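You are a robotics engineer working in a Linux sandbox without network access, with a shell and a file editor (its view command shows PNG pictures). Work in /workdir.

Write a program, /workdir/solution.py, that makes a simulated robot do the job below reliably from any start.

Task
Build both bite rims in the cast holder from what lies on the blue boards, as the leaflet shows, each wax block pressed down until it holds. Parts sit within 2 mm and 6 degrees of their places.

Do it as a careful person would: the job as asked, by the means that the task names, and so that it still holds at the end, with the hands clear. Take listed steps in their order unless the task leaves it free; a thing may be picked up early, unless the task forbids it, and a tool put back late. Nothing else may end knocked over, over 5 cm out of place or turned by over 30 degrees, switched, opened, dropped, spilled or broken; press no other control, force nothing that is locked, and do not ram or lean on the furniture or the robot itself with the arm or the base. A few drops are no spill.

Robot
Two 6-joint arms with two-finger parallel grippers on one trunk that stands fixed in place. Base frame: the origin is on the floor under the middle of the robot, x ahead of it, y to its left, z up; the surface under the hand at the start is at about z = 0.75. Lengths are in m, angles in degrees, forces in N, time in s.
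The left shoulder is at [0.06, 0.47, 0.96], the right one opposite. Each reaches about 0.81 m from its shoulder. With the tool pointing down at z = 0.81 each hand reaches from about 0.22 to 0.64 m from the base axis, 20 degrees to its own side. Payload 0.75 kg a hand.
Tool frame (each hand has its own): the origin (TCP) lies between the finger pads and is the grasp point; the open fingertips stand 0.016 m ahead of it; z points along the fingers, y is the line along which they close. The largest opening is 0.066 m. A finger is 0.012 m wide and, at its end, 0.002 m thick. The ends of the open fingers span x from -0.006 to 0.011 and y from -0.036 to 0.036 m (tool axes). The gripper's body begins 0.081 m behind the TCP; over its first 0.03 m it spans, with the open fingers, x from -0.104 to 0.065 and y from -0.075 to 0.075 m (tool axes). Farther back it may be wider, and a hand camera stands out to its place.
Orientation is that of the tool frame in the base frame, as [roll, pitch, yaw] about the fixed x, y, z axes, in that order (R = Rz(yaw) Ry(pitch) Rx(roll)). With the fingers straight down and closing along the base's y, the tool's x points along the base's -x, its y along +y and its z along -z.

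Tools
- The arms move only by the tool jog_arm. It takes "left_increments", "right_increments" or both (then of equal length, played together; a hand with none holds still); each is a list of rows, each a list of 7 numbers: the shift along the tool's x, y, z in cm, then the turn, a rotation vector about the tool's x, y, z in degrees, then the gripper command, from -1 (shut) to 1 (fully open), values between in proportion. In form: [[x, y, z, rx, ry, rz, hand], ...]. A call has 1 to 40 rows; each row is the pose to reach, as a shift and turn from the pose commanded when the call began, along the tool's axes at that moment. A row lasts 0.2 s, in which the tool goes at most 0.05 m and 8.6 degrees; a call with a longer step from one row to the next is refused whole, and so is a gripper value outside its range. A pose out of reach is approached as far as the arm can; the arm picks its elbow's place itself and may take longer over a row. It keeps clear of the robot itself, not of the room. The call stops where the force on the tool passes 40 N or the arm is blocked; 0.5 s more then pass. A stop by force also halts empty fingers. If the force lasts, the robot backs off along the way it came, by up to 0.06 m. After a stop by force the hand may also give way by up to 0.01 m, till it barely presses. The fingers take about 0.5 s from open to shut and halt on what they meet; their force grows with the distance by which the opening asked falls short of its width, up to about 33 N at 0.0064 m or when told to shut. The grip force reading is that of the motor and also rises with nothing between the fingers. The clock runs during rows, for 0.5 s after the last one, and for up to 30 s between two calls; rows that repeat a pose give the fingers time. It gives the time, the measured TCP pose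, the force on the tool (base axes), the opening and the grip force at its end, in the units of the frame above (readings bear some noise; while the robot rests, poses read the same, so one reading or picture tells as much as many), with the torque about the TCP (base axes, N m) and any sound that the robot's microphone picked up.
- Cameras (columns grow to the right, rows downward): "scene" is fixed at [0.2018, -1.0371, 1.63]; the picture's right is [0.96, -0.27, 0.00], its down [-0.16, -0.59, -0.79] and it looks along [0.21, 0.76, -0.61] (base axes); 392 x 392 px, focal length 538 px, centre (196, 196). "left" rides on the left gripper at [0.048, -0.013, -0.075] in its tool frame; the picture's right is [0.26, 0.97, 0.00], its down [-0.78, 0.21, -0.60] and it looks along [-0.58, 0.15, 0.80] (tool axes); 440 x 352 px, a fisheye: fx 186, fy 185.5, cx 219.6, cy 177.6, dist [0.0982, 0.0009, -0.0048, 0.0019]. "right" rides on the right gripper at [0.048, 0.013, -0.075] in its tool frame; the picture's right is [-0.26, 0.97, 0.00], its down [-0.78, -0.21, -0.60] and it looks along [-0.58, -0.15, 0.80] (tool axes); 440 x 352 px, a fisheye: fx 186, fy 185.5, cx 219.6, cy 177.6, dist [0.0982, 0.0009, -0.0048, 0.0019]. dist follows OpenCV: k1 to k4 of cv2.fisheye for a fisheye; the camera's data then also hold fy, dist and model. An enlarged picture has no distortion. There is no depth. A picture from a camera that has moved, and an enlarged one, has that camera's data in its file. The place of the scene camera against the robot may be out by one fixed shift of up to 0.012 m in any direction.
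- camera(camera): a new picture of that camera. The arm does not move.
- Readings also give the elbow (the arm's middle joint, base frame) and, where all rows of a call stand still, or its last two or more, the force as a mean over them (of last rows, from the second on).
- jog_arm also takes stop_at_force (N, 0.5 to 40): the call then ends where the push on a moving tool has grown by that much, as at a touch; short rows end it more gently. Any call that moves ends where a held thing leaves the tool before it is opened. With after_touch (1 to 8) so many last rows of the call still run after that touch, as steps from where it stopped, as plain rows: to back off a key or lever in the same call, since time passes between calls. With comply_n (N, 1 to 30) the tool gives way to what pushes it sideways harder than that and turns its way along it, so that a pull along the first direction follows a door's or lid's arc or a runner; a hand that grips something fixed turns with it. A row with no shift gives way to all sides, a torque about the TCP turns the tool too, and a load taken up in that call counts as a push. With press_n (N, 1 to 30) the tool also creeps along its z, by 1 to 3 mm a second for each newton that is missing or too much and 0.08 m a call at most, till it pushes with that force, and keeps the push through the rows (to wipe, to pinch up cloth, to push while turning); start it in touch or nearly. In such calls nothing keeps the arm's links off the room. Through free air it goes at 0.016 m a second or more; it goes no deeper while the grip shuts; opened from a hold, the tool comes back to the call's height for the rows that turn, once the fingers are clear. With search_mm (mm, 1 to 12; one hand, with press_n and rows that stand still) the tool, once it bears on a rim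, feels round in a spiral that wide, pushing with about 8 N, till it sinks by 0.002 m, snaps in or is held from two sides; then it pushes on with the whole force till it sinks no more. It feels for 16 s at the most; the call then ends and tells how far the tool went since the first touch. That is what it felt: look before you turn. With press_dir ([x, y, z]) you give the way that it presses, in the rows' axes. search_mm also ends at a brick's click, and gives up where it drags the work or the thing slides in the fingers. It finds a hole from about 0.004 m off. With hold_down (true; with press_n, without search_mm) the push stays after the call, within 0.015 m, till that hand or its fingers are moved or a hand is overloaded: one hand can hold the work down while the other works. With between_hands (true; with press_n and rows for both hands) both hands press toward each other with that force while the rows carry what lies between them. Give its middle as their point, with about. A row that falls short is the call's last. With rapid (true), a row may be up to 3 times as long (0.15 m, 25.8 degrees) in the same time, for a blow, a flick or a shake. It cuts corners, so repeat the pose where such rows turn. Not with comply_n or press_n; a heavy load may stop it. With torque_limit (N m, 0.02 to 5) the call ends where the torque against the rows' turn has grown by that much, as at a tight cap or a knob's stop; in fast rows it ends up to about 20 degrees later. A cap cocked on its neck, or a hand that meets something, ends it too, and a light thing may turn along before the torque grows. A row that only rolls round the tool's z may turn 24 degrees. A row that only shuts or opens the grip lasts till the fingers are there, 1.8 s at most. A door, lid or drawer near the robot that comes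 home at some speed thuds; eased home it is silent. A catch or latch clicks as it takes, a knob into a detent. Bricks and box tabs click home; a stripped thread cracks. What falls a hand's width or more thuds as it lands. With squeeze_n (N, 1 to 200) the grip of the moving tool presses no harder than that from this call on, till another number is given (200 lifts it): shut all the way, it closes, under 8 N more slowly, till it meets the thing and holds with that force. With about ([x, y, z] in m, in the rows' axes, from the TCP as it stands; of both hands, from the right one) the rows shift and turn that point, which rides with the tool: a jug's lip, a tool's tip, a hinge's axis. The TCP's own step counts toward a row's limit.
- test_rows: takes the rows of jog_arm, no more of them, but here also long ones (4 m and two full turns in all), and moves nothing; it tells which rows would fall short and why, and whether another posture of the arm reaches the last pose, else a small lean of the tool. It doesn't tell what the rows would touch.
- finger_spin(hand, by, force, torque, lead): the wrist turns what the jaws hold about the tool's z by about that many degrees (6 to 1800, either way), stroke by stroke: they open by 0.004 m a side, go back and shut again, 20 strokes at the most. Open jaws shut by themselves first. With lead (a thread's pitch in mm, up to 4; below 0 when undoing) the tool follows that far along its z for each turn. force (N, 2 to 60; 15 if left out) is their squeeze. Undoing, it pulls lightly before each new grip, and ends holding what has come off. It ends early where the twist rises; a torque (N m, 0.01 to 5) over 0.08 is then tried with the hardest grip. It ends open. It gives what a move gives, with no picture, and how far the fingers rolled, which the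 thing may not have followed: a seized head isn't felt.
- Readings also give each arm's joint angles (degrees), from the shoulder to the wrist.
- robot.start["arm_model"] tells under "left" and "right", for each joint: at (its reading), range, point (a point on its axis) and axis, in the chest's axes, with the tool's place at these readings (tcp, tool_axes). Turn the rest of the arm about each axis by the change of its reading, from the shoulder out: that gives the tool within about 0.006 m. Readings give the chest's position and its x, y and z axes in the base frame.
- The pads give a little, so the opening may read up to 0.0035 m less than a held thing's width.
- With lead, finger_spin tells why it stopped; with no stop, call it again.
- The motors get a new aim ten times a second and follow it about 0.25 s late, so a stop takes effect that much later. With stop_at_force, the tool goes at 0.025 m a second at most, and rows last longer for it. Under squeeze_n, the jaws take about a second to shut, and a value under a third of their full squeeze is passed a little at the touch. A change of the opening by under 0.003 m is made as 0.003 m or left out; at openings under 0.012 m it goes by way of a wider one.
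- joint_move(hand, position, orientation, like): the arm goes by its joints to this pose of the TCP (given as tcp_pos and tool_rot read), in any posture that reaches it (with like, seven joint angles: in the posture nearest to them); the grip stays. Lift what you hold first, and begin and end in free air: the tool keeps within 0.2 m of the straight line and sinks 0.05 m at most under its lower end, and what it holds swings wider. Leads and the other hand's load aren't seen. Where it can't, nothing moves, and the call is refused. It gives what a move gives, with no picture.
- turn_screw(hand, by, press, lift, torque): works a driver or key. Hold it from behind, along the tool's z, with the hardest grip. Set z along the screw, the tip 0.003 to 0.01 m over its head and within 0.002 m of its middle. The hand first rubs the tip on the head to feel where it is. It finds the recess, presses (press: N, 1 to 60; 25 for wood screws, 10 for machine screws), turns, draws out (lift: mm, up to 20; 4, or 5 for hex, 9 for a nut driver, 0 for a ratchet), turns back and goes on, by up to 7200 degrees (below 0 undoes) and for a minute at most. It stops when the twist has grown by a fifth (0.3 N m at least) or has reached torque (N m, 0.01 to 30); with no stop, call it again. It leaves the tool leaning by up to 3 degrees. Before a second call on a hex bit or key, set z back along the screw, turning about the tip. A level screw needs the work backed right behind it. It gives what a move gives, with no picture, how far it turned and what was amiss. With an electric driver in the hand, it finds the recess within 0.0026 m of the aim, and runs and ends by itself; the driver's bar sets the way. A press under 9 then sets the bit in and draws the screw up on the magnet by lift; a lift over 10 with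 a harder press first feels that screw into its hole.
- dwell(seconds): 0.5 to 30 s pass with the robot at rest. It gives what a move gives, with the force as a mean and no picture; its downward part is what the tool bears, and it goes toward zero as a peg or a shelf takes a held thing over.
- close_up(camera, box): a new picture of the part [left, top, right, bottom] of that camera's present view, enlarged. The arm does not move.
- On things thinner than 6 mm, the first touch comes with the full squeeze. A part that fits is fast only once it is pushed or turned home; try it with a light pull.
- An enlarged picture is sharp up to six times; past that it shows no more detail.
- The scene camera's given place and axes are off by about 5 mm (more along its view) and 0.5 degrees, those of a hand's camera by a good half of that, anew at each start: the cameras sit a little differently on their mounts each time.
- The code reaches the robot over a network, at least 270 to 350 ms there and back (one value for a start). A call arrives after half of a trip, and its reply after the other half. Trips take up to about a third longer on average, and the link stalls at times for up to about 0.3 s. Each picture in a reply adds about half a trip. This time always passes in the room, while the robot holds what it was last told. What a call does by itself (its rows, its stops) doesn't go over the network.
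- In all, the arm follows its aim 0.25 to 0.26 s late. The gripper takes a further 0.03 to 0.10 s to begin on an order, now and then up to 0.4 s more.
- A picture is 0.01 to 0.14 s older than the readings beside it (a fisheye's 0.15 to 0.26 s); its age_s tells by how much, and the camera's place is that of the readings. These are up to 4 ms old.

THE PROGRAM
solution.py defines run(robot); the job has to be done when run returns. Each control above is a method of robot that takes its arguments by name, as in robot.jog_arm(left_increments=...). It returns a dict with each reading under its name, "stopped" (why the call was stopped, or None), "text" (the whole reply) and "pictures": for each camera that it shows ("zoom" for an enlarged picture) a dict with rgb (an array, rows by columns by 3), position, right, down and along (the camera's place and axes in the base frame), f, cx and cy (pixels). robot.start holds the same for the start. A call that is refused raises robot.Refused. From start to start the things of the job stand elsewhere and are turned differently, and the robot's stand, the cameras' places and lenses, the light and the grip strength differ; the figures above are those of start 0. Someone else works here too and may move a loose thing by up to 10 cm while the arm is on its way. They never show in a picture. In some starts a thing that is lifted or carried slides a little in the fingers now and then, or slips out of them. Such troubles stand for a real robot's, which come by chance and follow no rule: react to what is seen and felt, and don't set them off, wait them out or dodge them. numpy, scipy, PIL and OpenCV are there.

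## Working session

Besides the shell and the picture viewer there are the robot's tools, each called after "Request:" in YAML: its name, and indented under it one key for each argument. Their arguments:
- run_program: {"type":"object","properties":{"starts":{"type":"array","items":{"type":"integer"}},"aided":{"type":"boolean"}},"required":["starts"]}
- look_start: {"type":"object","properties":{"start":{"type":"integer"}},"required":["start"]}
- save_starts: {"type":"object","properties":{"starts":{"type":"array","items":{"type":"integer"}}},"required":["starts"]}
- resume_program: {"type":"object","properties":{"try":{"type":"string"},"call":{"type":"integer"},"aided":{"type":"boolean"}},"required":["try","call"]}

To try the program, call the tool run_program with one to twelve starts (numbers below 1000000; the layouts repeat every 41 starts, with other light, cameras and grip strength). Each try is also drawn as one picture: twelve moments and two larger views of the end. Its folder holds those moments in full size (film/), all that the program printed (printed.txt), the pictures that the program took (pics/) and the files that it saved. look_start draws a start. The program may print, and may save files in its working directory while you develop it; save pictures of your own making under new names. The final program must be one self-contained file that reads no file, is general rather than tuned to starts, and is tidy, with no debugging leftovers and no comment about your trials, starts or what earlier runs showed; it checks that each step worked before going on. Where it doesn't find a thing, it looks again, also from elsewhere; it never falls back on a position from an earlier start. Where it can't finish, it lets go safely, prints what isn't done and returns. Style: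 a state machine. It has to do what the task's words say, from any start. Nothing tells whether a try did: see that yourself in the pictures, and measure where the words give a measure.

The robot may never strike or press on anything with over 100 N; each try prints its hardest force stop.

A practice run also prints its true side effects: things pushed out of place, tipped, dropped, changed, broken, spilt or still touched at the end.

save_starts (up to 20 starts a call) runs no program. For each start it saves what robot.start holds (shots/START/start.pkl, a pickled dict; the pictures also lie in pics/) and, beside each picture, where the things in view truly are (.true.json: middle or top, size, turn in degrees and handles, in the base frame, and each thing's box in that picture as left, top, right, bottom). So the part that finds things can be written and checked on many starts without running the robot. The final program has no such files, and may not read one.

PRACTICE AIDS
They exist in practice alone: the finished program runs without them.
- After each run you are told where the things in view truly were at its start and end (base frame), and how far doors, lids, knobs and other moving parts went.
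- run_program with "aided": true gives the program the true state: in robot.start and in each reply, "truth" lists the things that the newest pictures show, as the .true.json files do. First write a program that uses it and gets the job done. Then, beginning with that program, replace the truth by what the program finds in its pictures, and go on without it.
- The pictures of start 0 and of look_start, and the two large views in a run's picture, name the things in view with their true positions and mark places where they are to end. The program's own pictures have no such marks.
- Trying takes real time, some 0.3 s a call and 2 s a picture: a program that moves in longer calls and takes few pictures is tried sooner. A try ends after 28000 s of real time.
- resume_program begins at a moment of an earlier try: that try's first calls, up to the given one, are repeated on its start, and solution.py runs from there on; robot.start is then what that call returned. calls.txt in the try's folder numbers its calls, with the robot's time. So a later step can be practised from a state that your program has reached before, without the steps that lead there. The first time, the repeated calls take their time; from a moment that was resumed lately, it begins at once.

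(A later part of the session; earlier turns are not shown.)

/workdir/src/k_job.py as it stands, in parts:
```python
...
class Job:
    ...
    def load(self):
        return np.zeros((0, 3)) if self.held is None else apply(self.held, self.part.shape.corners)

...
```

```bash
cd /workdir/runs; ls -la 015_start0 015_start1 | head -40; head -c 14000 015_start0/trace.txt
```

```text
015_start0:
total 4272
drwxr-xr-x  4 agent agent    4096 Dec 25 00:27 .
drwxr-xr-x 44 agent agent    4096 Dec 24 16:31 ..
-rw-r--r--  1 agent agent    9590 Jan  1  1970 calls.txt
drwxr-xr-x  2 agent agent    4096 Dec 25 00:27 film
-rw-r--r--  1 agent agent 1058940 Jan  1  1970 film.png
drwxr-xr-x  2 agent agent   16384 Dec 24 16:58 pics
-rw-r--r--  1 agent agent 3161987 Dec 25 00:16 printed.txt
-rw-r--r--  1 agent agent   78064 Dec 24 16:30 solution.py
-rw-r--r--  1 agent agent   18119 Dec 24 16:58 trace.txt

015_start1:
total 39420
drwxr-xr-x  4 agent agent     4096 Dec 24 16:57 .
drwxr-xr-x 44 agent agent     4096 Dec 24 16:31 ..
-rw-r--r--  1 agent agent    11441 Jan  1  1970 calls.txt
drwxr-xr-x  2 agent agent     4096 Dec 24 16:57 film
-rw-r--r--  1 agent agent  1271985 Jan  1  1970 film.png
-rw-r--r--  1 agent agent 38821924 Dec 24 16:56 log.pkl
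-rw-r--r--  1 agent agent   123081 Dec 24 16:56 notes.pkl
drwxr-xr-x  2 agent agent    12288 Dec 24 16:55 pics
-rw-r--r--  1 agent agent      736 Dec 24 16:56 printed.txt
-rw-r--r--  1 agent agent    78064 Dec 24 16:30 solution.py
-rw-r--r--  1 agent agent    13799 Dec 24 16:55 trace.txt
  37   93 calibrated [ 1.6  1.1  0.7  1.9  0.8  1.6  0.7  1.1  1.0  1.0] err[ 0.8 -0.4  0.0] yaw  0.1 tilt 0.0/0.0
 105  198   found mint cast [ 516.7  297.4  767.0] 0.33@516,297
 105  198   found upper baseplate [ 404.3  168.7  758.8] 0.63@404,168 0.50@409,170 0.45@406,166 0.56@403,164
 105  198   found curved block [546.5 -26.3 754.5] 0.74@546,-25 0.81@546,-26 0.81@546,-29 0.81@547,-27
 105  198   found first red block [ 515.5 -103.3  758.6] 0.71@515,-103 0.69@514,-102 0.67@514,186 0.59@512,185 0.67@512,186 0.61@513,185
 105  198   found second red block [ 512.3  186.1  764.3] 0.71@515,-103 0.69@514,-102 0.67@514,186 0.59@512,185 0.67@512,186 0.61@513,185
 105  198   found yellow cast [ 459.2 -357.3  774.8] 0.51@459,-357
 105  198   found lower baseplate [ 332.9 -312.9  758.0] 0.52@332,-312 0.52@332,-312 0.52@332,-312 0.52@332,-312
 105  198   found first pink block [ 647.4 -227.2  756.3] 0.39@387,-329 0.55@382,-331 0.72@647,-227
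 105  198   found second pink block [ 382.6 -331.9  762.0] 0.39@387,-329 0.55@382,-331 0.72@647,-227
 105  198   hold mint cast left w 58 lean -26 q [-28.7  52.9  64.1  19.5  80.9  50.8]
 107  205     obs [ 54] err[-0.5 -0.3  1.8] yaw  0.1 tilt 9.9/8.0
 109  208     obs [ 57] err[-0.2 -0.4  1.5] yaw -0.0 tilt 9.0/8.0
 110  210     settle 1 calls [ 0.0 -1.2  0.6 -0.2 -0.1 -0.2]
 112  214     settle 1 calls [ 0.2  0.7 -0.3  1.0 -0.5 -0.1]
 113  216     grip 0.0 -> 57.3
 115  218     obs [ 58] err[ 0.1 -1.0  0.7] yaw  0.1 tilt 7.7/8.0 held [-0.5 -0.1 -0.7  0.3  0.2  0.1]
 117  226     obs [ 68  52] err[-0.3 -0.8 -0.8] yaw  0.1 tilt 0.9/0.0 miss [ 1.0  0.6 39.4 -0.4  0.7  0.1] H err[ 0.8 -0.5 -0.7] 
 123  237     settle 5 calls [ 0.0  0.1  1.2 -0.3  0.1 -0.1]
 124  237     obs [ 74  54] err[-0.1 -0.4 -1.2] yaw  0.9 tilt 0.3/2.0 miss [ 0.3  0.3  8.2  0.2 -0.0 -0.1] H err[ 1.1 -0.1 -0.6] 
 127  242     press 1 [-5.64, 5.1, 8.44]
 128  244     grip 67.0 -> 66.0
 130  246     obs [ 76  50] err[ 0.1 -0.2  0.9] yaw  0.6 tilt 0.5/0.0 miss [-0.1 -0.3  0.1  0.4  0.7 -0.2] H err[ 0.9 -0.2  0.7] 
 130  246 done release mint cast [440.2 -50.3 773.9]
 130  246   hold upper baseplate left w 55 lean -31 q [-44.8  57.3  58.1   8.0  94.2   8.9]
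 132  256     obs [ 74] err[ 0.8 -0.4 -1.0] yaw -0.7 tilt 4.2/0.0
 134  259     obs [ 66] err[ 0.6 -0.6 -0.6] yaw -0.8 tilt 3.5/0.0
 135  261     settle 1 calls [ 0.4 -0.8 -0.7  0.2 -0.2  0.1]
 137  264     grip 0.0 -> 53.4
 139  267     obs [ 74] err[ 0.6 -0.6 -0.8] yaw  0.2 tilt 2.5/0.0 held [-0.2  0.5 -0.7  1.0  0.2  0.1]
 141  276     obs [ 71   0  82] err[ 0.2 -0.7 -1.0] yaw  0.3 tilt 4.0/2.0 miss [  0.1   0.2  42.3   1.6   3.5   0.2] H err[ 0.9 -0.4 -0.6] 
 149  290     settle 7 calls [ 0.4 -0.5 -0.6 -1.1  0.9 -0.3]
 150  290     obs [ 76  13  81] err[ 0.7 -1.1 -1.2] yaw  0.8 tilt 1.5/2.0 miss [ 0.1 -0.1  8.1  1.5 -0.5 -0.1] H err[ 1.3 -0.8 -0.3] 
 153  296     press 1 [4.19, -3.31, 9.02]
 154  298     grip 64.0 -> 64.5
 156  300     obs [ 75  54  81] err[ 0.4 -0.5 -0.5] yaw -0.1 tilt 0.6/0.0 miss [-0.5  0.4 -1.3  0.5  0.7  0.0] H err[ 1.2  0.0  0.8] 
 156  300 done release upper baseplate [441.4 -49.6 782.8]
 156  300   hold curved block right w 10 lean -23 q [  41.6   59.9   51.4    5.3   47.2  158.8]
 159  316     obs [ 86] err[ 0.6  0.1 -1.6] yaw  0.7 tilt 1.0/0.0
 161  320     obs [ 86] err[ 0.5 -0.1 -1.4] yaw  0.7 tilt 0.6/0.0
 163  324     settle 1 calls [ 0.4  0.4  0.0  0.2 -0.4  0.1]
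 164  325     grip 0.0 -> 11.7
 166  327     obs [ 78] err[ 0.5 -0.9 -1.4] yaw  1.0 tilt 1.9/0.0 held [-0.8 -1.3 -1.1 -0.6  0.0  6.4]
 170  350     obs [ 77  85  77] err[-0.0 -1.2 -1.3] yaw  1.2 tilt 1.1/2.0 miss [-0.6 -0.6 41.1 -0.8  0.8  0.2] H err[ 1.0 -0.8 -0.3] 
 172  352     obs [ 75  76  77] err[ 0.3 -0.9 -0.4] yaw  0.9 tilt 0.3/3.0 miss [-0.1  0.3  2.5 -0.4  0.2  0.1] H err[ 1.2 -0.3  0.2] 
 175  357    !! heard: snap
 176  359     press 3 [3.35, 5.18, 15.95]
 177  360     grip 19.0 -> 19.5
 179  363     obs [ 75  77  85] err[ 0.2 -0.8 -1.5] yaw  0.5 tilt 1.5/0.0 miss [-0.4  0.8 -1.9  1.5  0.3 -1.2] H err[ 0.9 -0.3  0.5] 
 179  363 done release curved block [443.2 -38.9 793.4]
 179  363   hold first red block right w 10 lean -9 q [  37.2   54.4   58.6    3.9   60.1  135.5]
 183  383     obs [ 79  79  59  49  82] err[ 0.7 -0.2  0.6] yaw -0.1 tilt 0.2/0.0
 185  386     obs [ 79] err[ 0.7 -0.6  0.0] yaw -0.2 tilt 0.6/0.0
 187  390     settle 2 calls [ 0.1  0.4 -1.0 -0.1 -0.6 -0.0]
 189  394     settle 1 calls [-0.0 -0.5  0.2 -0.1  0.2  0.2]
 190  395     grip 0.0 -> 8.7
 192  397     obs [ 69] err[ 0.6 -0.1 -0.3] yaw  0.2 tilt 0.6/0.0 held [ 0.3  0.1  0.8 -0.2  0.1 -0.1]
 194  401     obs [ 81  74  81  72] err[-0.2 -0.4 -1.1] yaw -0.0 tilt 0.9/0.0 miss [ 1.9  2.2 36.4  0.4 -0.4 -0.1] H err[ 0.6 -0.3 -0.2] 
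 196  404     obs [ 79  70  80  72] err[-0.1 -0.8 -0.9] yaw  0.9 tilt 0.7/0.0 miss [ 0.1  0.4 14.7 -0.0 -0.3 -0.2] H err[ 0.6 -0.4 -0.2] 
 198  406     obs [ 77  65  79  71] err[ 0.2 -0.5 -1.0] yaw  0.1 tilt 0.6/1.0 miss [-0.0  0.3  1.8  0.4  0.4 -0.4] H err[ 0.7 -0.3 -0.4] 
 200  410    !! heard: snap
 201  411     press 2 [5.73, 5.56, 13.93]
 202  413     grip 19.0 -> 18.9
 204  415     obs [ 78  69  79  75] err[ 1.1 -0.3 -0.6] yaw  0.8 tilt 0.9/0.0 miss [-0.0  0.5 -0.1  0.7 -0.1 -0.4] H err[ 1.0 -0.4 -0.3] 
 204  415 done release first red block [457.1 -68.4 792.5]
 204  415   hold second red block left w 10 lean -32 q [-19.3  47.3  78.5 -39.9  56.4 -70.4]
 207  429   XX observe the second red block is not where it was expected [ 1.7  1.7  1.9  1.6  1.9] err[ 37.3 -37.9   0.3] yaw-20.4 tilt 3.0/0.0
 209  433 done recover second red block [ 512.3  186.1  764.3]
 212  439 done search second red block [ 475.0  223.5  764.4]
 212  439   hold second red block left w 10 lean -31 q [-18.0  35.8 101.4 -47.3  40.4 -77.5]
 214  448     obs [ 78  78  52  45  80] err[-0.3 -0.2  1.3] yaw -0.0 tilt 2.9/0.0
 216  451     obs [ 79] err[-0.6  0.0  0.6] yaw -0.1 tilt 5.8/0.0
 218  455     settle 1 calls [ 0.6 -0.5 -0.2 -0.7  0.3  0.1]
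 219  457     grip 0.0 -> 9.0
 221  459     obs [ 70] err[-1.1 -0.8 -0.8] yaw -0.3 tilt 10.4/4.0 held [-1.0  0.7  0.4 -3.3 -4.2 -2.2]
 223  465     obs [ 77  85  75  75  75] err[-0.0 -1.1 -0.8] yaw  0.0 tilt 0.3/7.0 miss [ 3.0  1.3 38.4  0.3 -0.3  0.2] H err[ 0.8 -0.4 -0.1] 
 225  468     obs [ 76  85  78  78  73] err[-0.6 -1.2 -0.1] yaw -0.3 tilt 0.9/7.0 miss [-0.4 -0.3 13.4  0.9 -0.0 -0.0] H err[ 0.7 -0.3  0.4] 
 227  472     settle 1 calls [-0.1 -0.4  0.8 -0.2  0.2 -0.1]
 228  472     obs [ 76  80  75  78  74] err[-0.1 -0.8 -1.0] yaw -0.4 tilt 0.6/6.0 miss [-0.1  0.9  3.9  0.6 -0.2  0.1] H err[ 0.6 -0.1  0.1] 
 230  476     settle 1 calls [-0.1 -0.2  1.3 -0.2  0.2 -0.1]
 231  476     obs [ 79  81  72  77  73] err[-0.0 -0.1  0.1] yaw  0.4 tilt 0.4/6.0 miss [ 0.3  0.3  3.9  0.4 -0.2  0.0] H err[ 0.7 -0.4  0.2] 
 234  481    !! heard: snap
 235  482     press 3 [-0.61, 0.2, 15.64]
 236  484     grip 19.0 -> 18.9
 238  486     obs [ 69  78  81  80  78] err[ 1.1 -0.2  2.4] yaw -0.2 tilt 0.9/0.0 miss [-0.7  0.1  2.3 -0.0 -0.8  0.9] H err[ 1.0  0.0  0.2] 
 238  486 done release second red block [419.0 -60.2 793.1]
 238  486   hold yellow cast right w 58 lean -8 q [  12.8   30.0  104.1    9.2   47.8   73.5]
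 241  499     obs [ 50] err[ 2.2 -0.6  0.1] yaw  0.6 tilt 1.1/0.0
 243  502     obs [ 52] err[ 2.0 -0.4 -0.5] yaw  0.5 tilt 0.9/0.0
 247  509     settle 3 calls [-0.2  0.5 -0.4  0.0  0.2  0.1]
 248  511     grip 0.0 -> 57.3
 250  513     obs [ 53] err[ 1.7 -0.7 -1.0] yaw -0.0 tilt 1.2/0.0 held [-0.5  0.1 -0.1 -0.1  0.2  0.1]
 253  524     obs [ 79  57] err[ 0.1 -1.2  0.4] yaw -0.1 tilt 0.4/1.0 miss [ 0.4 -0.2 38.5 -0.2  0.5 -0.1] H err[ 0.6 -0.6 -0.2] 
 256  530     settle 2 calls [-0.4  0.0  0.3 -0.2  0.1  0.1]
 257  530     obs [ 70  58] err[-0.1 -0.5 -0.9] yaw  0.1 tilt 0.6/0.0 miss [ 0.4  0.1  7.8  0.6  0.0  0.2] H err[ 0.7 -0.6 -0.6] 
 260  535     press 1 [1.3, 1.24, 9.8]
 261  537     grip 67.0 -> 66.0
 263  539     obs [ 77  53] err[-0.0 -1.0  0.9] yaw  0.2 tilt 1.6/0.0 miss [-0.4 -0.1  0.8 -1.8 -0.7  0.2] H err[ 0.8 -0.4  0.1] 
 263  539 done release yellow cast [351.9 -32.5 778.1]
 263  539   hold lower baseplate right w 55 lean -6 q [  29.0   22.3  121.7    0.1   42.7   18.0]
 265  545     obs [ 50] err[ 2.0 -1.0 -2.4] yaw -0.3 tilt 1.3/0.0
 267  548     obs [ 51] err[ 1.9 -0.9 -1.9] yaw -0.2 tilt 0.8/0.0
 270  554     settle 2 calls [-0.1  0.2 -1.5 -0.6  0.0  0.1]
 271  555     grip 0.0 -> 54.0
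 273  558     obs [ 53] err[ 2.0 -1.2 -0.9] yaw  0.5 tilt 0.4/0.0 held [-0.0 -0.3 -2.2 -1.2  0.6  0.1]
 275  565     obs [ 79  69  61] err[ 0.7 -0.9 -0.9] yaw  0.1 tilt 0.1/1.0 miss [ 0.6  0.8 38.5 -0.1  0.0 -0.2] H err[ 0.8  0.1  0.3] 
 277  567     obs [ 78  67  59] err[ 0.8 -1.5 -1.4] yaw  0.4 tilt 0.5/1.0 miss [  0.7   0.3  18.0   0.4   0.1   0.0] H err[ 1.2  0.0  0.2] 
 279  571     settle 1 calls [ 0.3 -0.3  0.3  0.6  0.8 -0.3]
 280  571     obs [ 75  73  59] err[ 0.8 -0.6 -1.2] yaw  0.1 tilt 1.0/0.0 miss [-0.3  0.3  8.1 -0.2 -1.0 -0.1] H err[ 1.4  0.2  0.5] 
 283  577     press 1 [3.62, 5.23, 8.35]
 284  578     grip 64.0 -> 64.2
 286  581     obs [ 78  60  59] err[ 0.2 -0.8 -0.9] yaw  0.2 tilt 0.8/0.0 miss [ 0.1  1.3 -1.9 -0.1 -0.8 -0.1] H err[ 1.0  0.2  0.8] 
 286  581 done release lower baseplate [351.1 -36.7 783.0]
 286  581   hold first pink block right w 29 lean -18 q [  26.0   61.0   47.0  -12.0   57.6 -148.9]
 289  594     obs [ 83  75  46  47  83] err[ 0.2  0.0 -0.7] yaw -3.1 tilt 179.0/0.0
 289  594   hold first pink block right w 29 lean 52 q [ 32.2  52.8  79.6 -86.7  29.9 104.4]
 292  606     obs [ 85  79  72  85  78] err[ 1.0 -0.2 -0.6] yaw  0.1 tilt 92.6/0.0
 292  606   hold first pink block right w 29 lean -19 q [  26.5   60.5   48.4  -14.2   55.9 -146.6]
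 295  618     obs [ 82  51  82  73  44] err[ 0.8 -0.6  3.2] yaw-76.9 tilt 176.3/0.0
 297  622   XX observe the first pink block is not where it was expected [ 0.0] err[ 0.8 -0.6  3.2] yaw-76.9 tilt 176.3/0.0
 299  627 done recover first pink block [ 648.8 -227.6  759.2]
 303  638 done search first pink block [ 647.4 -227.4  756.2]
 303  638   hold first pink block right w 29 lean -18 q [  26.0   61.3   46.5  -12.2   58.2 -148.7]
 305  646     obs [ 83  76  47  50  83] err[ 0.5 -0.6 -0.7] yaw 11.4 tilt 179.2/0.0
 305  646   hold first pink block right w 29 lean 52 q [ 32.1  52.8  79.8 -87.4  29.7 105.1]
 308  659     obs [ 85  79  85  73  78] err[ 1.0 -0.2 -0.6] yaw  1.0 tilt 92.5/0.0
 308  659   hold first pink block right w 29 lean -19 q [  26.3   60.1   49.2  -13.9   55.1 -147.3]
 311  671     obs [ 82  47  75  82  45] err[ 0.8 -0.7  2.1] yaw-48.6 tilt 176.7/0.0
 313  675   XX observe the first pink block is not where it was expected [ 0.0] err[ 0.8 -0.7  2.1] yaw-48.6 tilt 176.7/0.0
 315  680 done recover first pink block [ 648.8 -227.7  758.1]
 319  691 done search first pink block [ 647.2 -227.3  757.0]
 319  691   hold first pink block right w 29 lean -18 q [  26.1   60.9   47.2  -12.6   57.6 -148.2]
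 321  699     obs [ 83  75  47  45  83] err[ 0.8 -0.6 -0.4] yaw  4.4 tilt 178.9/0.0
 321  699   hold first pink block right w 29 lean 52 q [ 32.1  52.8  79.6 -86.9  29.8 104.4]
 324  711     obs [ 85  78  85  73  78] err[ 0.7 -0.1 -0.5] yaw  1.4 tilt 92.3/0.0
 324  711   hold first pink block right w 29 lean -20 q [  26.3   59.8   50.0  -13.8   54.4 -147.3]
 327  724     obs [ 81  47  75  81  45] err[ 0.3  0.8 -6.2] yaw 62.4 tilt 176.2/0.0
 329  727     obs [ 81] err[ 0.6  0.5 -2.6] yaw 64.0 tilt 176.4/0.0
 332  733 done recover first pink block [ 648.6 -226.5  753.4]
 336  743 done search first pink block [ 647.7 -227.4  756.5]
 336  743   hold first pink block right w 29 lean -18 q [  26.0   61.3   46.4  -12.1   58.2 -148.8]
 338  752     obs [ 83  76  46  47  83] err[ 0.7 -0.5 -0.4] yaw  1.6 tilt 178.6/0.0
 338  752   hold first pink block right w 29 lean 52 q [ 32.2  52.9  79.5 -86.5  30.0 103.9]
 341  765     obs [ 85  78  72  85  78] err[ 0.8 -0.1 -0.7] yaw  0.7 tilt 92.6/0.0
 341  765   hold first pink block right w 29 lean -19 q [  26.4   60.2   49.1  -14.0   55.3 -146.9]
 344  778     obs [ 82  51  82  72  43] err[ 0.7 -0.9  3.8] yaw 81.4 tilt 175.4/0.0
 346  781   XX observe the first pink block is not where it was expected [ 0.0] err[ 0.7 -0.9  3.8] yaw 81.4 tilt 175.4/0.0
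 348  787 done recover first pink block [ 648.7 -227.9  759.8]
 352  797 done search first pink block [ 647.5 -227.2  756.3]
 352  797   hold first pink block right w 29 lean -18 q [  26.0   61.2   46.5  -12.1   58.1 -148.8]
 354  806     obs [ 83  76  46  47  83] err[ 0.6 -0.5 -0.5] yaw 15.5 tilt 179.4/0.0
 354  806   hold first pink block right w 29 lean 52 q [ 32.1  52.7  79.8 -87.4  29.5 105.4]
 357  818     obs [ 85  79  73  85  78] err[ 0.8 -0.4 -0.8] yaw  0.3 tilt 92.6/0.0
 357  818   hold first pink block right w 29 lean -19 q [  26.4   60.4   48.8  -14.2   55.7 -146.7]
 360  831     obs [ 82  50  82  72  44] err[ 0.3 -0.8  3.1] yaw-75.9 tilt 176.3/0.0
 362  834   XX observe the first pink block is not where it was expected [ 0.0] err[ 0.3 -0.8  3.1] yaw-75.9 tilt 176.3/0.0
 364  839 done recover first pink block [ 648.3 -227.8  759.1]
 368  850 done search first pink block [ 647.4 -227.7  756.7]
 368  850   hold first pink block right w 29 lean -17 q [  26.0   61.3   46.3  -12.2   58.4 -148.7]
 370  858     obs [ 83  76  47  50  83] err[ 0.7 -0.4 -0.4] yaw  6.4 tilt 179.0/0.0
 370  858   hold first pink block right w 29 lean 52 q [ 32.1  52.8  79.7 -87.0  29.8 104.6]
 373  871     obs [ 85  79  85  73  78] err[ 0.9 -0.4 -0.6] yaw -0.3 tilt 92.6/0.0
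 373  871   hold first pink block right w 29 lean -19 q [  26.5   60.6   48.3  -14.5   56.1 -146.2]
 376  884     obs [ 81  51  71  81  43] err[ 0.7 -0.0 -1.5] yaw 11.2 tilt 175.4/0.0
 378  887   XX observe the first pink block is not where it was expected [ 0.0] err[ 0.7 -0.0 -1.5] yaw 11.2 tilt 175.4/0.0
 380  892 done recover first pink block [ 648.7 -227.0  754.5]
 384  903 done search first pink block [ 647.4 -227.1  756.5]
 384  903   hold first pink blo
```

```bash
cd /workdir/runs; for s in 0 1 2 3 4 5 7 8 10 11 14 16; do echo $s $(stat -c %y 015_start$s/trace.txt | cut -c12-19) $(wc -l < 015_start$s/trace.txt) $(tail -1 015_start$s/trace.txt | cut -c1-60); done; python - <<'E'
import sys;sys.path.insert(0,'/workdir/dev')
import pickle,time
for s in (1,2,3,4,5,7,10,11,14,16):
    L=pickle.load(open(f'/workdir/runs/015_start{s}/log.pkl','rb'))
    import collections
    print(s,len(L),time.strftime('%H:%M',time.gmtime(L[1]['real'])),time.strftime('%H:%M',time.gmtime(L[-1]['real'])),'cpu',round(L[-1]['cpu']),dict(collections.Counter(e['call'] for e in L)))
E
```

```text
0 16:58:51 219 475 1165 obs [ 60] err[-0.8 -1.9 -0.9] yaw-44.2 tilt 90
1 16:55:57 200 566 1075 XX grasp the fingers have not closed on the curv
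2 16:56:08 204 435 985 obs [ 76 75 77 69 68] err[ 0.7 -0.2 0.1]
3 17:10:27 308 620 1529 grip 33.0 -> 33.8
4 17:19:06 407 788 1902 grip 38.0 -> 37.9
5 16:50:38 143 355 739 grip 19.0 -> 19.6
7 16:47:46 125 391 683 XX grasp the fingers have not closed on the curv
8 16:46:38 133 319 629 obs [ 80] err[-1.6 -2.8 1.1] yaw 0.5 tilt 88
10 17:12:57 309 693 1389 grip 19.0 -> 18.9
11 16:49:31 107 420 855 XX choose the mint cast has not been found
14 16:46:59 151 329 691 XX grasp the fingers have not closed on the curv
16 17:01:59 259 567 1098 grip 19.0 -> 18.8
1 569 16:31 16:56 cpu 74 {'start': 1, 'joint_move': 10, 'jog_arm': 403, 'camera': 8, 'close_up': 147}
2 437 16:31 16:56 cpu 92 {'start': 1, 'joint_move': 5, 'jog_arm': 269, 'camera': 8, 'close_up': 154}
3 623 16:30 17:10 cpu 141 {'start': 1, 'joint_move': 2, 'jog_arm': 425, 'camera': 7, 'close_up': 188}
4 791 16:30 17:19 cpu 151 {'start': 1, 'joint_move': 12, 'jog_arm': 525, 'camera': 14, 'close_up': 239}
5 358 16:31 16:50 cpu 63 {'start': 1, 'joint_move': 2, 'jog_arm': 238, 'camera': 6, 'close_up': 111}
7 393 16:31 16:47 cpu 68 {'start': 1, 'joint_move': 13, 'jog_arm': 236, 'camera': 8, 'close_up': 135}
10 697 16:29 17:13 cpu 82 {'start': 1, 'joint_move': 4, 'jog_arm': 487, 'camera': 9, 'close_up': 196}
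11 422 16:30 16:49 cpu 44 {'start': 1, 'joint_move': 10, 'jog_arm': 195, 'camera': 8, 'close_up': 208}
14 331 16:29 16:46 cpu 55 {'start': 1, 'joint_move': 11, 'jog_arm': 195, 'camera': 6, 'close_up': 118}
16 570 16:29 17:02 cpu 89 {'start': 1, 'joint_move': 3, 'jog_arm': 387, 'camera': 10, 'close_up': 169}
```

```bash
cd /workdir/runs; f(){ echo "=== $1"; grep -v settle 015_start$1/trace.txt | sed -n "$2" | cut -c1-170; }; f 1 '1,110p'
```

```text
=== 1
  31   86 calibrated [ 1.1  1.0  1.0  0.6  0.5  0.7  0.9  0.9] err[-2.4  1.2  0.0] yaw -0.5 tilt 0.0/0.0
 107  202   found mint cast [ 359.5  287.3  769.8] 0.37@359,287
 107  202   found upper baseplate [ 360.9  406.0  753.1] 0.77@360,406
 107  202   found curved block [ 474.2  156.7  759.1] 0.76@474,156
 107  202   found first red block [ 441.9  402.3  758.8] 0.71@307,6 0.71@307,4 0.70@308,8 0.72@307,7 0.73@441,402 0.71@441,404
 107  202   found second red block [ 308.0    4.6  757.0] 0.71@307,6 0.71@307,4 0.70@308,8 0.72@307,7 0.73@441,402 0.71@441,404
 107  202   found yellow cast [ 366.3 -259.4  776.0] 0.52@367,-260 0.58@366,-259
 107  202   found lower baseplate [ 485.1 -301.8  759.3] 0.46@485,-301 0.47@485,-301 0.47@485,-301 0.46@484,-301
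 107  202   found first pink block [ 369.8  126.8  758.5] 0.67@491,-104 0.63@371,127 0.70@369,126
 107  202   found second pink block [ 491.3 -104.3  757.0] 0.67@491,-104 0.63@371,127 0.70@369,126
 107  202   hold mint cast left w 58 lean -16 q [-40.5  17.1 131.5  31.3  22.8 102.6]
 109  212     obs [ 54] err[-2.5  1.4  1.6] yaw  0.3 tilt 1.9/0.0
 111  215     obs [ 55] err[-2.6  1.4  0.9] yaw -0.0 tilt 1.1/0.0
 114  222     grip 0.0 -> 57.2
 116  224     obs [ 58] err[-2.0  1.0  0.3] yaw -0.0 tilt 0.4/1.0 held [-0.1 -0.0 -0.7 -0.6 -0.6 -0.5]
 116  224   stage [374.0 -48.5 750.0] 60 0
 118  231     obs [ 55] err[-2.4  0.2  0.7] yaw -0.1 tilt 0.8/0.0 held [-0.1  0.1 -0.8 -0.0 -0.9 -0.2]
 121  237     grip 67.0 -> 66.0
 123  239     obs [ 54] err[-2.4  1.1  1.1] yaw  0.1 tilt 1.6/0.0
 123  239 done set_down mint cast [374.6 -47.9 762.1]
 123  239   hold mint cast right w 58 lean -33 q [ 68.4  51.9  70.4 -39.3  66.3 -61.2]
 127  259     obs [ 53] err[-1.8  0.3  0.7] yaw  0.1 tilt 0.3/0.0
 129  263     obs [ 57] err[-1.7  0.3  0.6] yaw  0.1 tilt 0.5/0.0
 131  267     grip 0.0 -> 57.2
 133  269     obs [ 59] err[-2.1  0.7 -0.5] yaw  0.6 tilt 0.6/0.0 held [-0.8  0.1  0.7  0.4  0.1 -0.1]
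 136  287     obs [ 75  60] err[-3.1  2.7 -0.2] yaw  0.6 tilt 2.6/1.0 miss [  0.6   1.3  39.9   0.4   2.5   0.1] H err[-2.6  2.1 -0.6] 
 139  292     obs [ 77  60] err[-2.8  1.6  0.3] yaw  0.3 tilt 0.5/3.0 miss [ 0.7 -0.5  6.3  0.2  0.5 -0.2] H err[-2.2  1.4 -0.4] 
 144  299     obs [ 77  61] err[-2.8  1.9 -0.1] yaw  0.6 tilt 1.2/2.0 miss [-1.0 -0.2  6.8  0.4  1.1  0.1] H err[-2.4  1.9 -0.4] 
 149  306     obs [ 77  61] err[-2.2  1.9  0.7] yaw  0.8 tilt 0.3/4.0 miss [ 1.0 -0.5  7.5 -0.1 -0.2  0.2] H err[-2.3  1.5 -0.2] 
 152  310     obs [ 77  61] err[-2.7  1.9  0.3] yaw  0.5 tilt 0.2/3.0 miss [ 0.1  0.0  6.3 -0.1  0.0 -0.1] H err[-2.2  1.5 -0.3] 
 155  315     press 1 [6.69, 5.06, 6.48]
 156  317     grip 67.0 -> 66.0
 158  320     obs [ 77  59] err[-1.9  1.9  1.6] yaw -0.2 tilt 1.1/0.0 miss [-0.1  0.5  1.0  0.2  0.9  0.3] H err[-2.4  1.9 -0.0] 
 158  320 done release mint cast [559.2 -17.2 773.6]
 158  320   hold upper baseplate left w 55 lean -16 q [  0.6  18.1 135.1 -34.4  27.3 -69.7]
 161  335     obs [ 78] err[-3.3  2.4 -1.5] yaw -0.4 tilt 0.6/0.0
 163  338     obs [ 79] err[-2.6  2.5 -1.0] yaw -0.4 tilt 0.3/0.0
 165  343     grip 0.0 -> 54.3
 167  345     obs [ 81] err[-2.2  2.5  0.0] yaw  0.4 tilt 1.9/1.0 held [ 1.6  0.1 -2.0  0.8 -0.1  0.3]
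 167  345   stage [373.3 -48.1 750.0] 60 0
 170  364     obs [ 81] err[-3.0  0.4 -0.9] yaw -0.2 tilt 0.7/1.0 held [ 1.5  0.2 -1.7  0.4 -0.8  0.2]
 173  370     grip 64.0 -> 64.5
 175  372     obs [ 78] err[-2.6  0.8 -1.2] yaw -0.5 tilt 2.5/0.0
 175  372 done set_down upper baseplate [374.4 -48.2 753.8]
 175  372   hold upper baseplate right w 55 lean -31 q [ 67.8  51.0  72.1 -37.6  63.4 -60.7]
 179  393     obs [ 83] err[-1.6  1.0 -1.1] yaw  0.2 tilt 1.3/0.0
 181  396     obs [ 84] err[-1.5  0.8 -1.3] yaw  0.1 tilt 0.6/0.0
 186  405     grip 0.0 -> 53.7
 188  407     obs [ 80] err[-2.1  0.6 -0.5] yaw -0.6 tilt 0.2/0.0 held [ 0.1  0.0 -1.0  0.4 -0.5  0.2]
 191  425     obs [ 78  68  78] err[-2.8  1.3 -1.6] yaw  0.3 tilt 0.8/1.0 miss [-0.8 -1.8 41.7 -0.7 -0.1 -0.3] H err[-2.8  1.6 -0.6] 
 196  433     obs [ 76  73  79] err[-2.2  1.4 -0.7] yaw  0.0 tilt 0.7/2.0 miss [ 0.0  0.1  9.2  0.4  0.5 -0.6] H err[-2.4  1.8 -0.2] 
 199  438     press 1 [0.97, 0.47, 5.33]
 200  440     grip 64.0 -> 64.5
 202  442     obs [ 77  69  85] err[-2.8  2.2 -0.3] yaw  0.7 tilt 0.3/0.0 miss [ 0.4  0.6 -0.6 -0.1  0.1  0.1] H err[-2.5  1.8 -0.0] 
 202  442 done release upper baseplate [559.3 -15.8 782.3]
 202  442   hold curved block left w 10 lean -18 q [-29.4  49.2  69.9 -19.5  63.0 -85.3]
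 205  457     obs [ 78] err[-2.5  2.2 -5.1] yaw  2.2 tilt 17.6/21.0
 207  461     obs [ 76] err[-2.2  2.1 -4.8] yaw  2.7 tilt 17.4/21.0
 219  482     grip 0.0 -> 10.8
 221  484     obs [ 64] err[ 0.7  3.5 -2.1] yaw 17.2 tilt 5.5/3.0 held [-2.1 -1.1  1.4  1.9 11.5  1.6]
 221  484   stage [ 356.0  199.9  758.0] 180 0
 224  499     obs [ 62] err[-5.7  1.2 -2.1] yaw 16.7 tilt 4.2/3.0 held [-2.4 -1.3  1.3  0.4 16.0  0.9]
 228  506     grip 19.0 -> 19.6
 230  509     obs [ 82] err[-2.4  1.3 -2.2] yaw  0.2 tilt 3.6/0.0
 230  509 done set_down curved block [ 359.6  212.3  761.8]
 230  509   hold curved block left w 10 lean -44 q [-61.6  28.0 131.2  91.3  38.2  29.3]
 232  513     obs [ 76] err[-1.1  0.9 -4.7] yaw  0.6 tilt 4.5/0.0
 232  513   hold curved block left w 10 lean -36 q [-52.2  23.5 134.5 107.5  22.4  41.2]
 234  518     obs [ 81] err[-2.4  1.5 -2.8] yaw  0.5 tilt 5.7/0.0
 234  518   hold curved block left w 10 lean -3 q [-40.9  30.3 105.0   3.2  46.9  -6.3]
 236  527     obs [ 80] err[-1.7  1.9 -3.7] yaw  0.5 tilt 4.2/0.0
 238  530     obs [ 76] err[-0.9  1.4 -3.3] yaw  0.6 tilt 4.1/0.0
 260  568     grip 0.0 -> 0.0
 260  568   XX grasp the fingers have not closed on the curved block  
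 261  570     grip 19.0 -> 18.9
 263  574 done recover curved block [ 361.1  212.4  760.7]
 266  577 done search curved block [ 369.2  212.5  761.2]
 266  577   hold curved block left w 10 lean -41 q [-58.0  26.8 130.7  92.0  33.6  35.1]
 268  586     obs [ 77] err[-2.2  0.7 -3.7] yaw  0.8 tilt 4.5/0.0
 268  586   hold curved block left w 10 lean -4 q [-39.5  31.6 102.9   1.4  49.6 -22.2]
 270  595     obs [ 78] err[-1.5  2.0 -3.9] yaw  0.5 tilt 3.9/0.0
 270  595   hold curved block left w 10 lean -34 q [-49.5  23.1 133.0 104.0  18.9  50.5]
 273  607     obs [ 83] err[-3.0  1.6 -1.9] yaw  0.9 tilt 3.6/0.0
 275  610     obs [ 78] err[-2.1  0.6 -2.7] yaw  0.9 tilt 5.7/0.0
 288  633     grip 0.0 -> 9.5
 290  635     obs [ 71] err[-2.3  1.1 -2.2] yaw  2.3 tilt 8.4/2.0 held [-3.5 -0.3  4.6 -5.1  2.5 10.1]
 290  635   stage [ 356.0  199.9  758.0] 180 0
 292  641     obs [ 70] err[-2.4  1.3 -3.2] yaw  0.6 tilt 2.0/8.0 held [-3.3 -0.5  4.6 -5.6  1.0 11.2]
 296  648     grip 19.0 -> 18.9
 298  651     obs [ 83] err[-3.0  0.9 -1.8] yaw  0.6 tilt 1.1/0.0
 298  651 done set_down curved block [ 357.0  211.9  762.2]
 298  651   hold curved block left w 10 lean -41 q [-59.3  26.3 132.1  93.6  33.9  33.8]
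 300  655     obs [ 75] err[-2.3  0.6 -3.5] yaw  1.7 tilt 4.8/0.0
 300  655   hold curved block left w 10 lean -37 q [-57.5  25.4 130.2  84.9  30.4  43.3]
 302  659     obs [ 79] err[-2.1  0.8 -4.1] yaw  1.2 tilt 5.0/0.0
 304  661     obs [ 79] err[-1.7  0.5 -4.3] yaw  0.9 tilt 5.2/0.0
 326  686     grip 0.0 -> 0.0
 326  686   XX grasp the fingers have not closed on the curved block  
 327  688     grip 19.0 -> 18.9
 329  691 done recover curved block [ 358.3  211.5  759.7]
 332  698 done search curved block [ 357.9  212.4  761.4]
 332  698   hold curved block left w 10 lean -41 q [-58.7  26.1 132.3  94.5  32.9  33.4]
 334  708     obs [ 75] err[-2.9  0.9 -2.6] yaw  2.2 tilt 7.3/0.0
 334  708   hold curved block left w 10 lean -1 q [-41.6  29.8 105.7   4.9  45.4  -5.5]
 336  717     obs [ 76] err[-1.7  1.3 -3.5] yaw  1.2 tilt 3.0/0.0
 336  717   hold curved block left w 10 lean -35 q [-56.0  24.6 130.5  84.1  27.8  45.2]
 338  725     obs [ 77] err[-2.7  0.6 -3.3] yaw  1.4 tilt 4.6/0.0
 340  727     obs [ 79] err[-2.1  0.3 -4.1] yaw  1.5 tilt 5.2/0.0
 362  752     grip 0.0 -> 0.0
 362  752   XX grasp the fingers have not closed on the curved block  
```

```bash
cd /workdir/runs; for s in 1 2 3 4 5 7 8 10 14 16; do echo "== $s"; grep -E "XX|!!|grip 0.0" 015_start$s/trace.txt | cut -c1-110 | awk '{ $2=""; print }' | tr -s ' ' | sed 's/grip 0.0 ->/g/' | tr '\n' ';' | cut -c1-2200; echo; done
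```

```text
== 1
114 g 57.2;131 g 57.2;165 g 54.3;186 g 53.7;219 g 10.8;260 g 0.0;260 XX grasp the fingers have not closed on the curved block;288 g 9.5;326 g 0.0;326 XX grasp the fingers have not closed on the curved block;362 g 0.0;362 XX grasp the fingers have not closed on the curved block;396 g 0.0;396 XX grasp the fingers have not closed on the curved block;430 g 0.0;430 XX grasp the fingers have not closed on the curved block;464 g 0.0;464 XX grasp the fingers have not closed on the curved block;498 g 0.0;498 XX grasp the fingers have not closed on the curved block;532 g 0.0;532 XX grasp the fingers have not closed on the curved block;566 g 0.0;566 XX grasp the fingers have not closed on the curved block;

== 2
119 g 57.1;140 g 14.6;163 g 11.5;172 !! heard: snap;187 g 23.0;206 g 22.7;227 g 23.0;245 !! stopped in row 8 (left hand): the force on the tool passed its limit at 54 N (the readings are;245 XX grasp the left arm was stopped: stopped in row 8 (left hand): the force on the tool passed its;271 g 0.0;271 XX grasp the fingers have not closed on the first red block;298 g 23.2;322 g 8.7;336 !! heard: snap;352 g 23.0;374 !! stopped in row 4 (left hand): the force on the tool passed its limit at 40 N (the readings are;374 XX grasp the left arm was stopped: stopped in row 4 (left hand): the force on the tool passed its;400 g 23.5;420 g 8.7;429 !! heard: snap;

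== 3
110 g 56.0;135 g 54.0;169 g 11.8;185 !! heard: snap;196 g 8.8;215 !! heard: snap;233 g 23.0;249 g 22.7;269 g 22.7;287 g 23.0;310 g 22.7;335 g 23.0;356 g 22.7;383 g 23.0;405 g 22.7;423 g 22.7;445 g 22.7;467 g 23.0;489 g 22.7;511 g 23.0;533 g 22.7;554 g 23.0;611 XX align the second red block cannot be brought over its place;612 XX best_stage there is no place to bring the second red block;613 XX best_stage there is no place to bring the second red block;614 XX best_stage there is no place to bring the second red block;615 XX best_stage there is no place to bring the second red block;616 XX best_stage there is no place to bring the second red block;617 XX best_stage there is no place to bring the second red block;618 XX best_stage there is no place to bring the second red block;619 XX best_stage there is no place to bring the second red block;620 !! heard: thud;

== 4
28 XX calibrate the views of the holder disagree;125 g 57.3;140 g 57.3;158 g 53.6;177 g 53.9;200 g 10.9;220 g 12.1;220 XX grasp the fingers have not closed on the curved block;237 g 11.6;251 !! heard: snap;266 g 8.8;283 g 9.0;295 !! heard: snap;305 g 8.8;317 !! heard: snap;331 g 56.3;368 g 53.9;385 g 54.2;411 !! stopped in row 12 (right hand): the force on the tool passed its limit at 40 N (the readings a;411 XX grasp the right arm was stopped: stopped in row 12 (right hand): the force on the tool passed i;423 !! stopped in row 7 (right hand): the force on the tool passed its limit at 40 N (the readings ar;423 XX grasp the right arm was stopped: stopped in row 7 (right hand): the force on the tool passed it;447 g 0.0;447 XX grasp the fingers have not closed on the first pink block;462 !! stopped in row 11 (right hand): the force on the tool passed its limit at 41 N (the readings a;462 XX grasp the right arm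 was stopped: stopped in row 11 (right hand): the force on the tool passed i;477 g 28.1;496 g 28.1;516 XX observe the first pink block is not where it was expected [ 33.2] err[ 2.9 -0.5 -2.3] yaw-52.0;534 g 27.9;536 XX observe the first pink block is not where it was expected [ 32.6] err[-0.8 0.8 -1.4] yaw 39.7;559 g 27.9;569 !! heard: snap;593 !! stopped in row 5 (right hand): the force on the tool passed its limit at 40 N (the readings ar;593 XX grasp the right arm was stopped: stopped in row 5 (right hand): the force on the tool passed it;605 !! stopped in row 19 (right hand): the force on the tool passed its limit at 40 N (the readings a;605 XX grasp the right arm was stopped: stopped in row 19 (right hand): the force on the tool passed i;623 g 28.1;640 !! stopped in row 14 (right hand): the force on the tool passed its limit at 45 N (the readings a;640 XX grasp the right arm was stopped: stopped in row 14 (right hand): the force on the tool passed i;671 g 28.4;673 XX observe the second pink block is not where it was expected [ 23.2] err[-5.1 3.3 -7.9] yaw-79.4;689 g 27.9;705 XX press the second pink block does not take hold;719 XX press the second pink block does not take hold;736 g 28.1;755 XX press the second pink block does not take hold;769 XX press t

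== 5
96 g 57.2;115 g 57.2;138 g 52.8;156 g 53.6;181 g 10.8;198 g 10.4;215 g 10.4;235 g 10.4;287 XX align the curved block cannot be brought over its place;331 g 8.8;333 XX observe the curved block is not where it was expected [ 5.8] err[-12.2 -7.2 -8.3] yaw 43.5 ti;336 XX observe the curved block is not where it was expected [ 56.5 36.9 10.9] err[ 2.9 -8.8 -10.4;339 XX observe the curved block is not where it was expected [ 6.0] err[-11.4 -6.9 -9.8] yaw 42.0 ti;342 XX observe the curved block is not where it was expected [ 56.9 34.1 10.3] err[ 2.8 -9.8 -10.1;345 XX observe the curved block is not where it was expected [ 58.2 32.5 9.8] err[ 2.6 -8.7 -10.4;348 XX observe the curved block is not where it was expected [ 5.8] err[-12.0 -6.8 -9.5] yaw 41.0 ti;351 XX observe the curved block is not where it was expected [ 56.1 36.6 10.1] err[ 1.9 -9.6 -10.4;354 XX observe the curved block is not where it was expected [ 57.7 34.2 10.6] err[ 2.4 -9.6 -9.9] y;

== 7
57 !! stopped in row 11 (right hand): the arm was blocked (hand on something outside); the commanded;57 XX survey the right arm was stopped: stopped in row 11 (right hand): the arm was blocked (hand on;60 !! stopped in row 5 (right hand): the force on the tool passed its limit at 45 N (the readings ar;60 XX survey the right arm was stopped: stopped in row 5 (right hand): the force on the tool passed i;63 !! stopped in row 8 (right hand): the force on the tool passed its limit at 40 N (the readings ar;63 XX survey the right arm was stopped: stopped in row 8 (right hand): the force on the tool passed i;153 g 57.3;176 g 54.2;220 g 0.0;220 XX grasp the fingers have not closed on the curved block;242 g 0.0;242 XX grasp the fingers have not closed on the curved block;266 g 0.0;266 XX grasp the fingers have not closed on the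 curved block;276 XX observe the curved block is not where it was expected [ 5.5] err[-0.6 3.0 -6.6] yaw -1.0 tilt;285 XX observe the curved block is not where it was expected [ 5.0] err[-0.7 2.9 -6.2] yaw -1.2 tilt;294 XX observe the curved block is not where it was expected [ 8.8] err[-0.3 3.0 -6.0] yaw -1.1 tilt;327 g 0.0;327 XX grasp the fingers have not closed on the curved block;359 g 0.0;359 XX grasp the fingers have not closed on the curved block;391 g 0.0;391 XX grasp the fingers have not closed on the curved block;

== 8
115 g 57.3;141 g 53.0;165 g 11.5;177 !! heard: snap;189 g 8.8;202 !! heard: snap;214 g 9.0;227 !! heard: snap;240 g 56.3;268 g 54.0;298 g 27.8;

== 10
124 g 57.3;148 g 53.1;174 g 12.0;174 XX grasp the fingers have not closed on the curved block;187 g 11.8;210 XX press the curved block does not take hold;228 XX press the curved block does not take hold;243 g 11.7;244 !! stopped in row 7 (right hand): the held thing left the tool; the commanded pose is now the mea;244 XX grasp the right arm was stopped: stopped in row 7 (right hand): the held thing left the tool; t;258 g 11.5;278 !! heard: snap;295 g 9.0;310 !! heard: snap;329 g 8.8;350 XX press the second red block does not take hold;368 XX press the second red block does not take hold;389 XX press the second red block does not take hold;406 g 8.8;421 !! heard: snap;433 g 56.2;456 g 53.8;482 g 8.8;490 !! heard: snap;505 g 27.8;523 g 8.8;536 XX press the second pink block does not take hold;549 XX press the second pink block does not take hold;562 XX press the second pink block does not take hold;582 g 8.8;598 XX press the second pink block does not take hold;611 XX press the second pink block does not take hold;626 XX press the second pink block does not take hold;646 g 8.8;662 XX press the second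 pink block does not take hold;676 XX press the second pink block does not take hold;692 XX press the second pink block does not take hold;

== 14
103 g 57.2;122 g 56.2;156 g 15.2;157 !! stopped in row 5 (left hand): the held thing left the tool; the commanded pose is now the meas;157 XX grasp the left arm was stopped: stopped in row 5 (left hand): the held thing left the tool; the;170 g 14.9;194 g 12.2;194 XX grasp the fingers have not closed on the curved block;207 g 12.4;207 XX grasp the fingers have not closed on the curved block;220 g 12.6;220 XX grasp the fingers have not closed on the curved block;237 g 12.2;237 XX grasp the fingers have not closed on the curved block;253 g 12.2;253 XX grasp the fingers have not closed on the curved block;265 g 12.1;265 XX grasp the fingers have not closed on the curved block;280 g 12.0;280 XX grasp the fingers have not closed on the curved block;294 g 11.8;310 g 12.4;310 XX grasp the fingers have not closed on the curved block;329 g 12.5;329 XX grasp the fingers have not closed on the curved block;

== 16
117 g 57.4;145 g 53.4;169 g 10.1;182 !! heard: snap;192 g 8.7;205 !! heard: snap;220 g 22.9;248 g 22.9;268 g 22.9;293 g 22.6;312 g 22.9;339 g 22.9;356 !! stopped in row 8 (left hand): the force on the tool passed its limit at 52 N (the readings are;356 XX grasp the left arm was stopped: stopped in row 8 (left hand): the force on the tool passed its;370 g 9.0;399 XX press the second red block does not take hold;420 XX press the second red block does not take hold;436 g 8.7;463 XX press the second red block does not take hold;478 XX press the second red block does not take hold;496 XX press the second red block does not take hold;513 g 8.7;534 XX press the second red block does not take hold;549 XX press the second red block does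 not take hold;566 XX press the second red block does not take hold;
```

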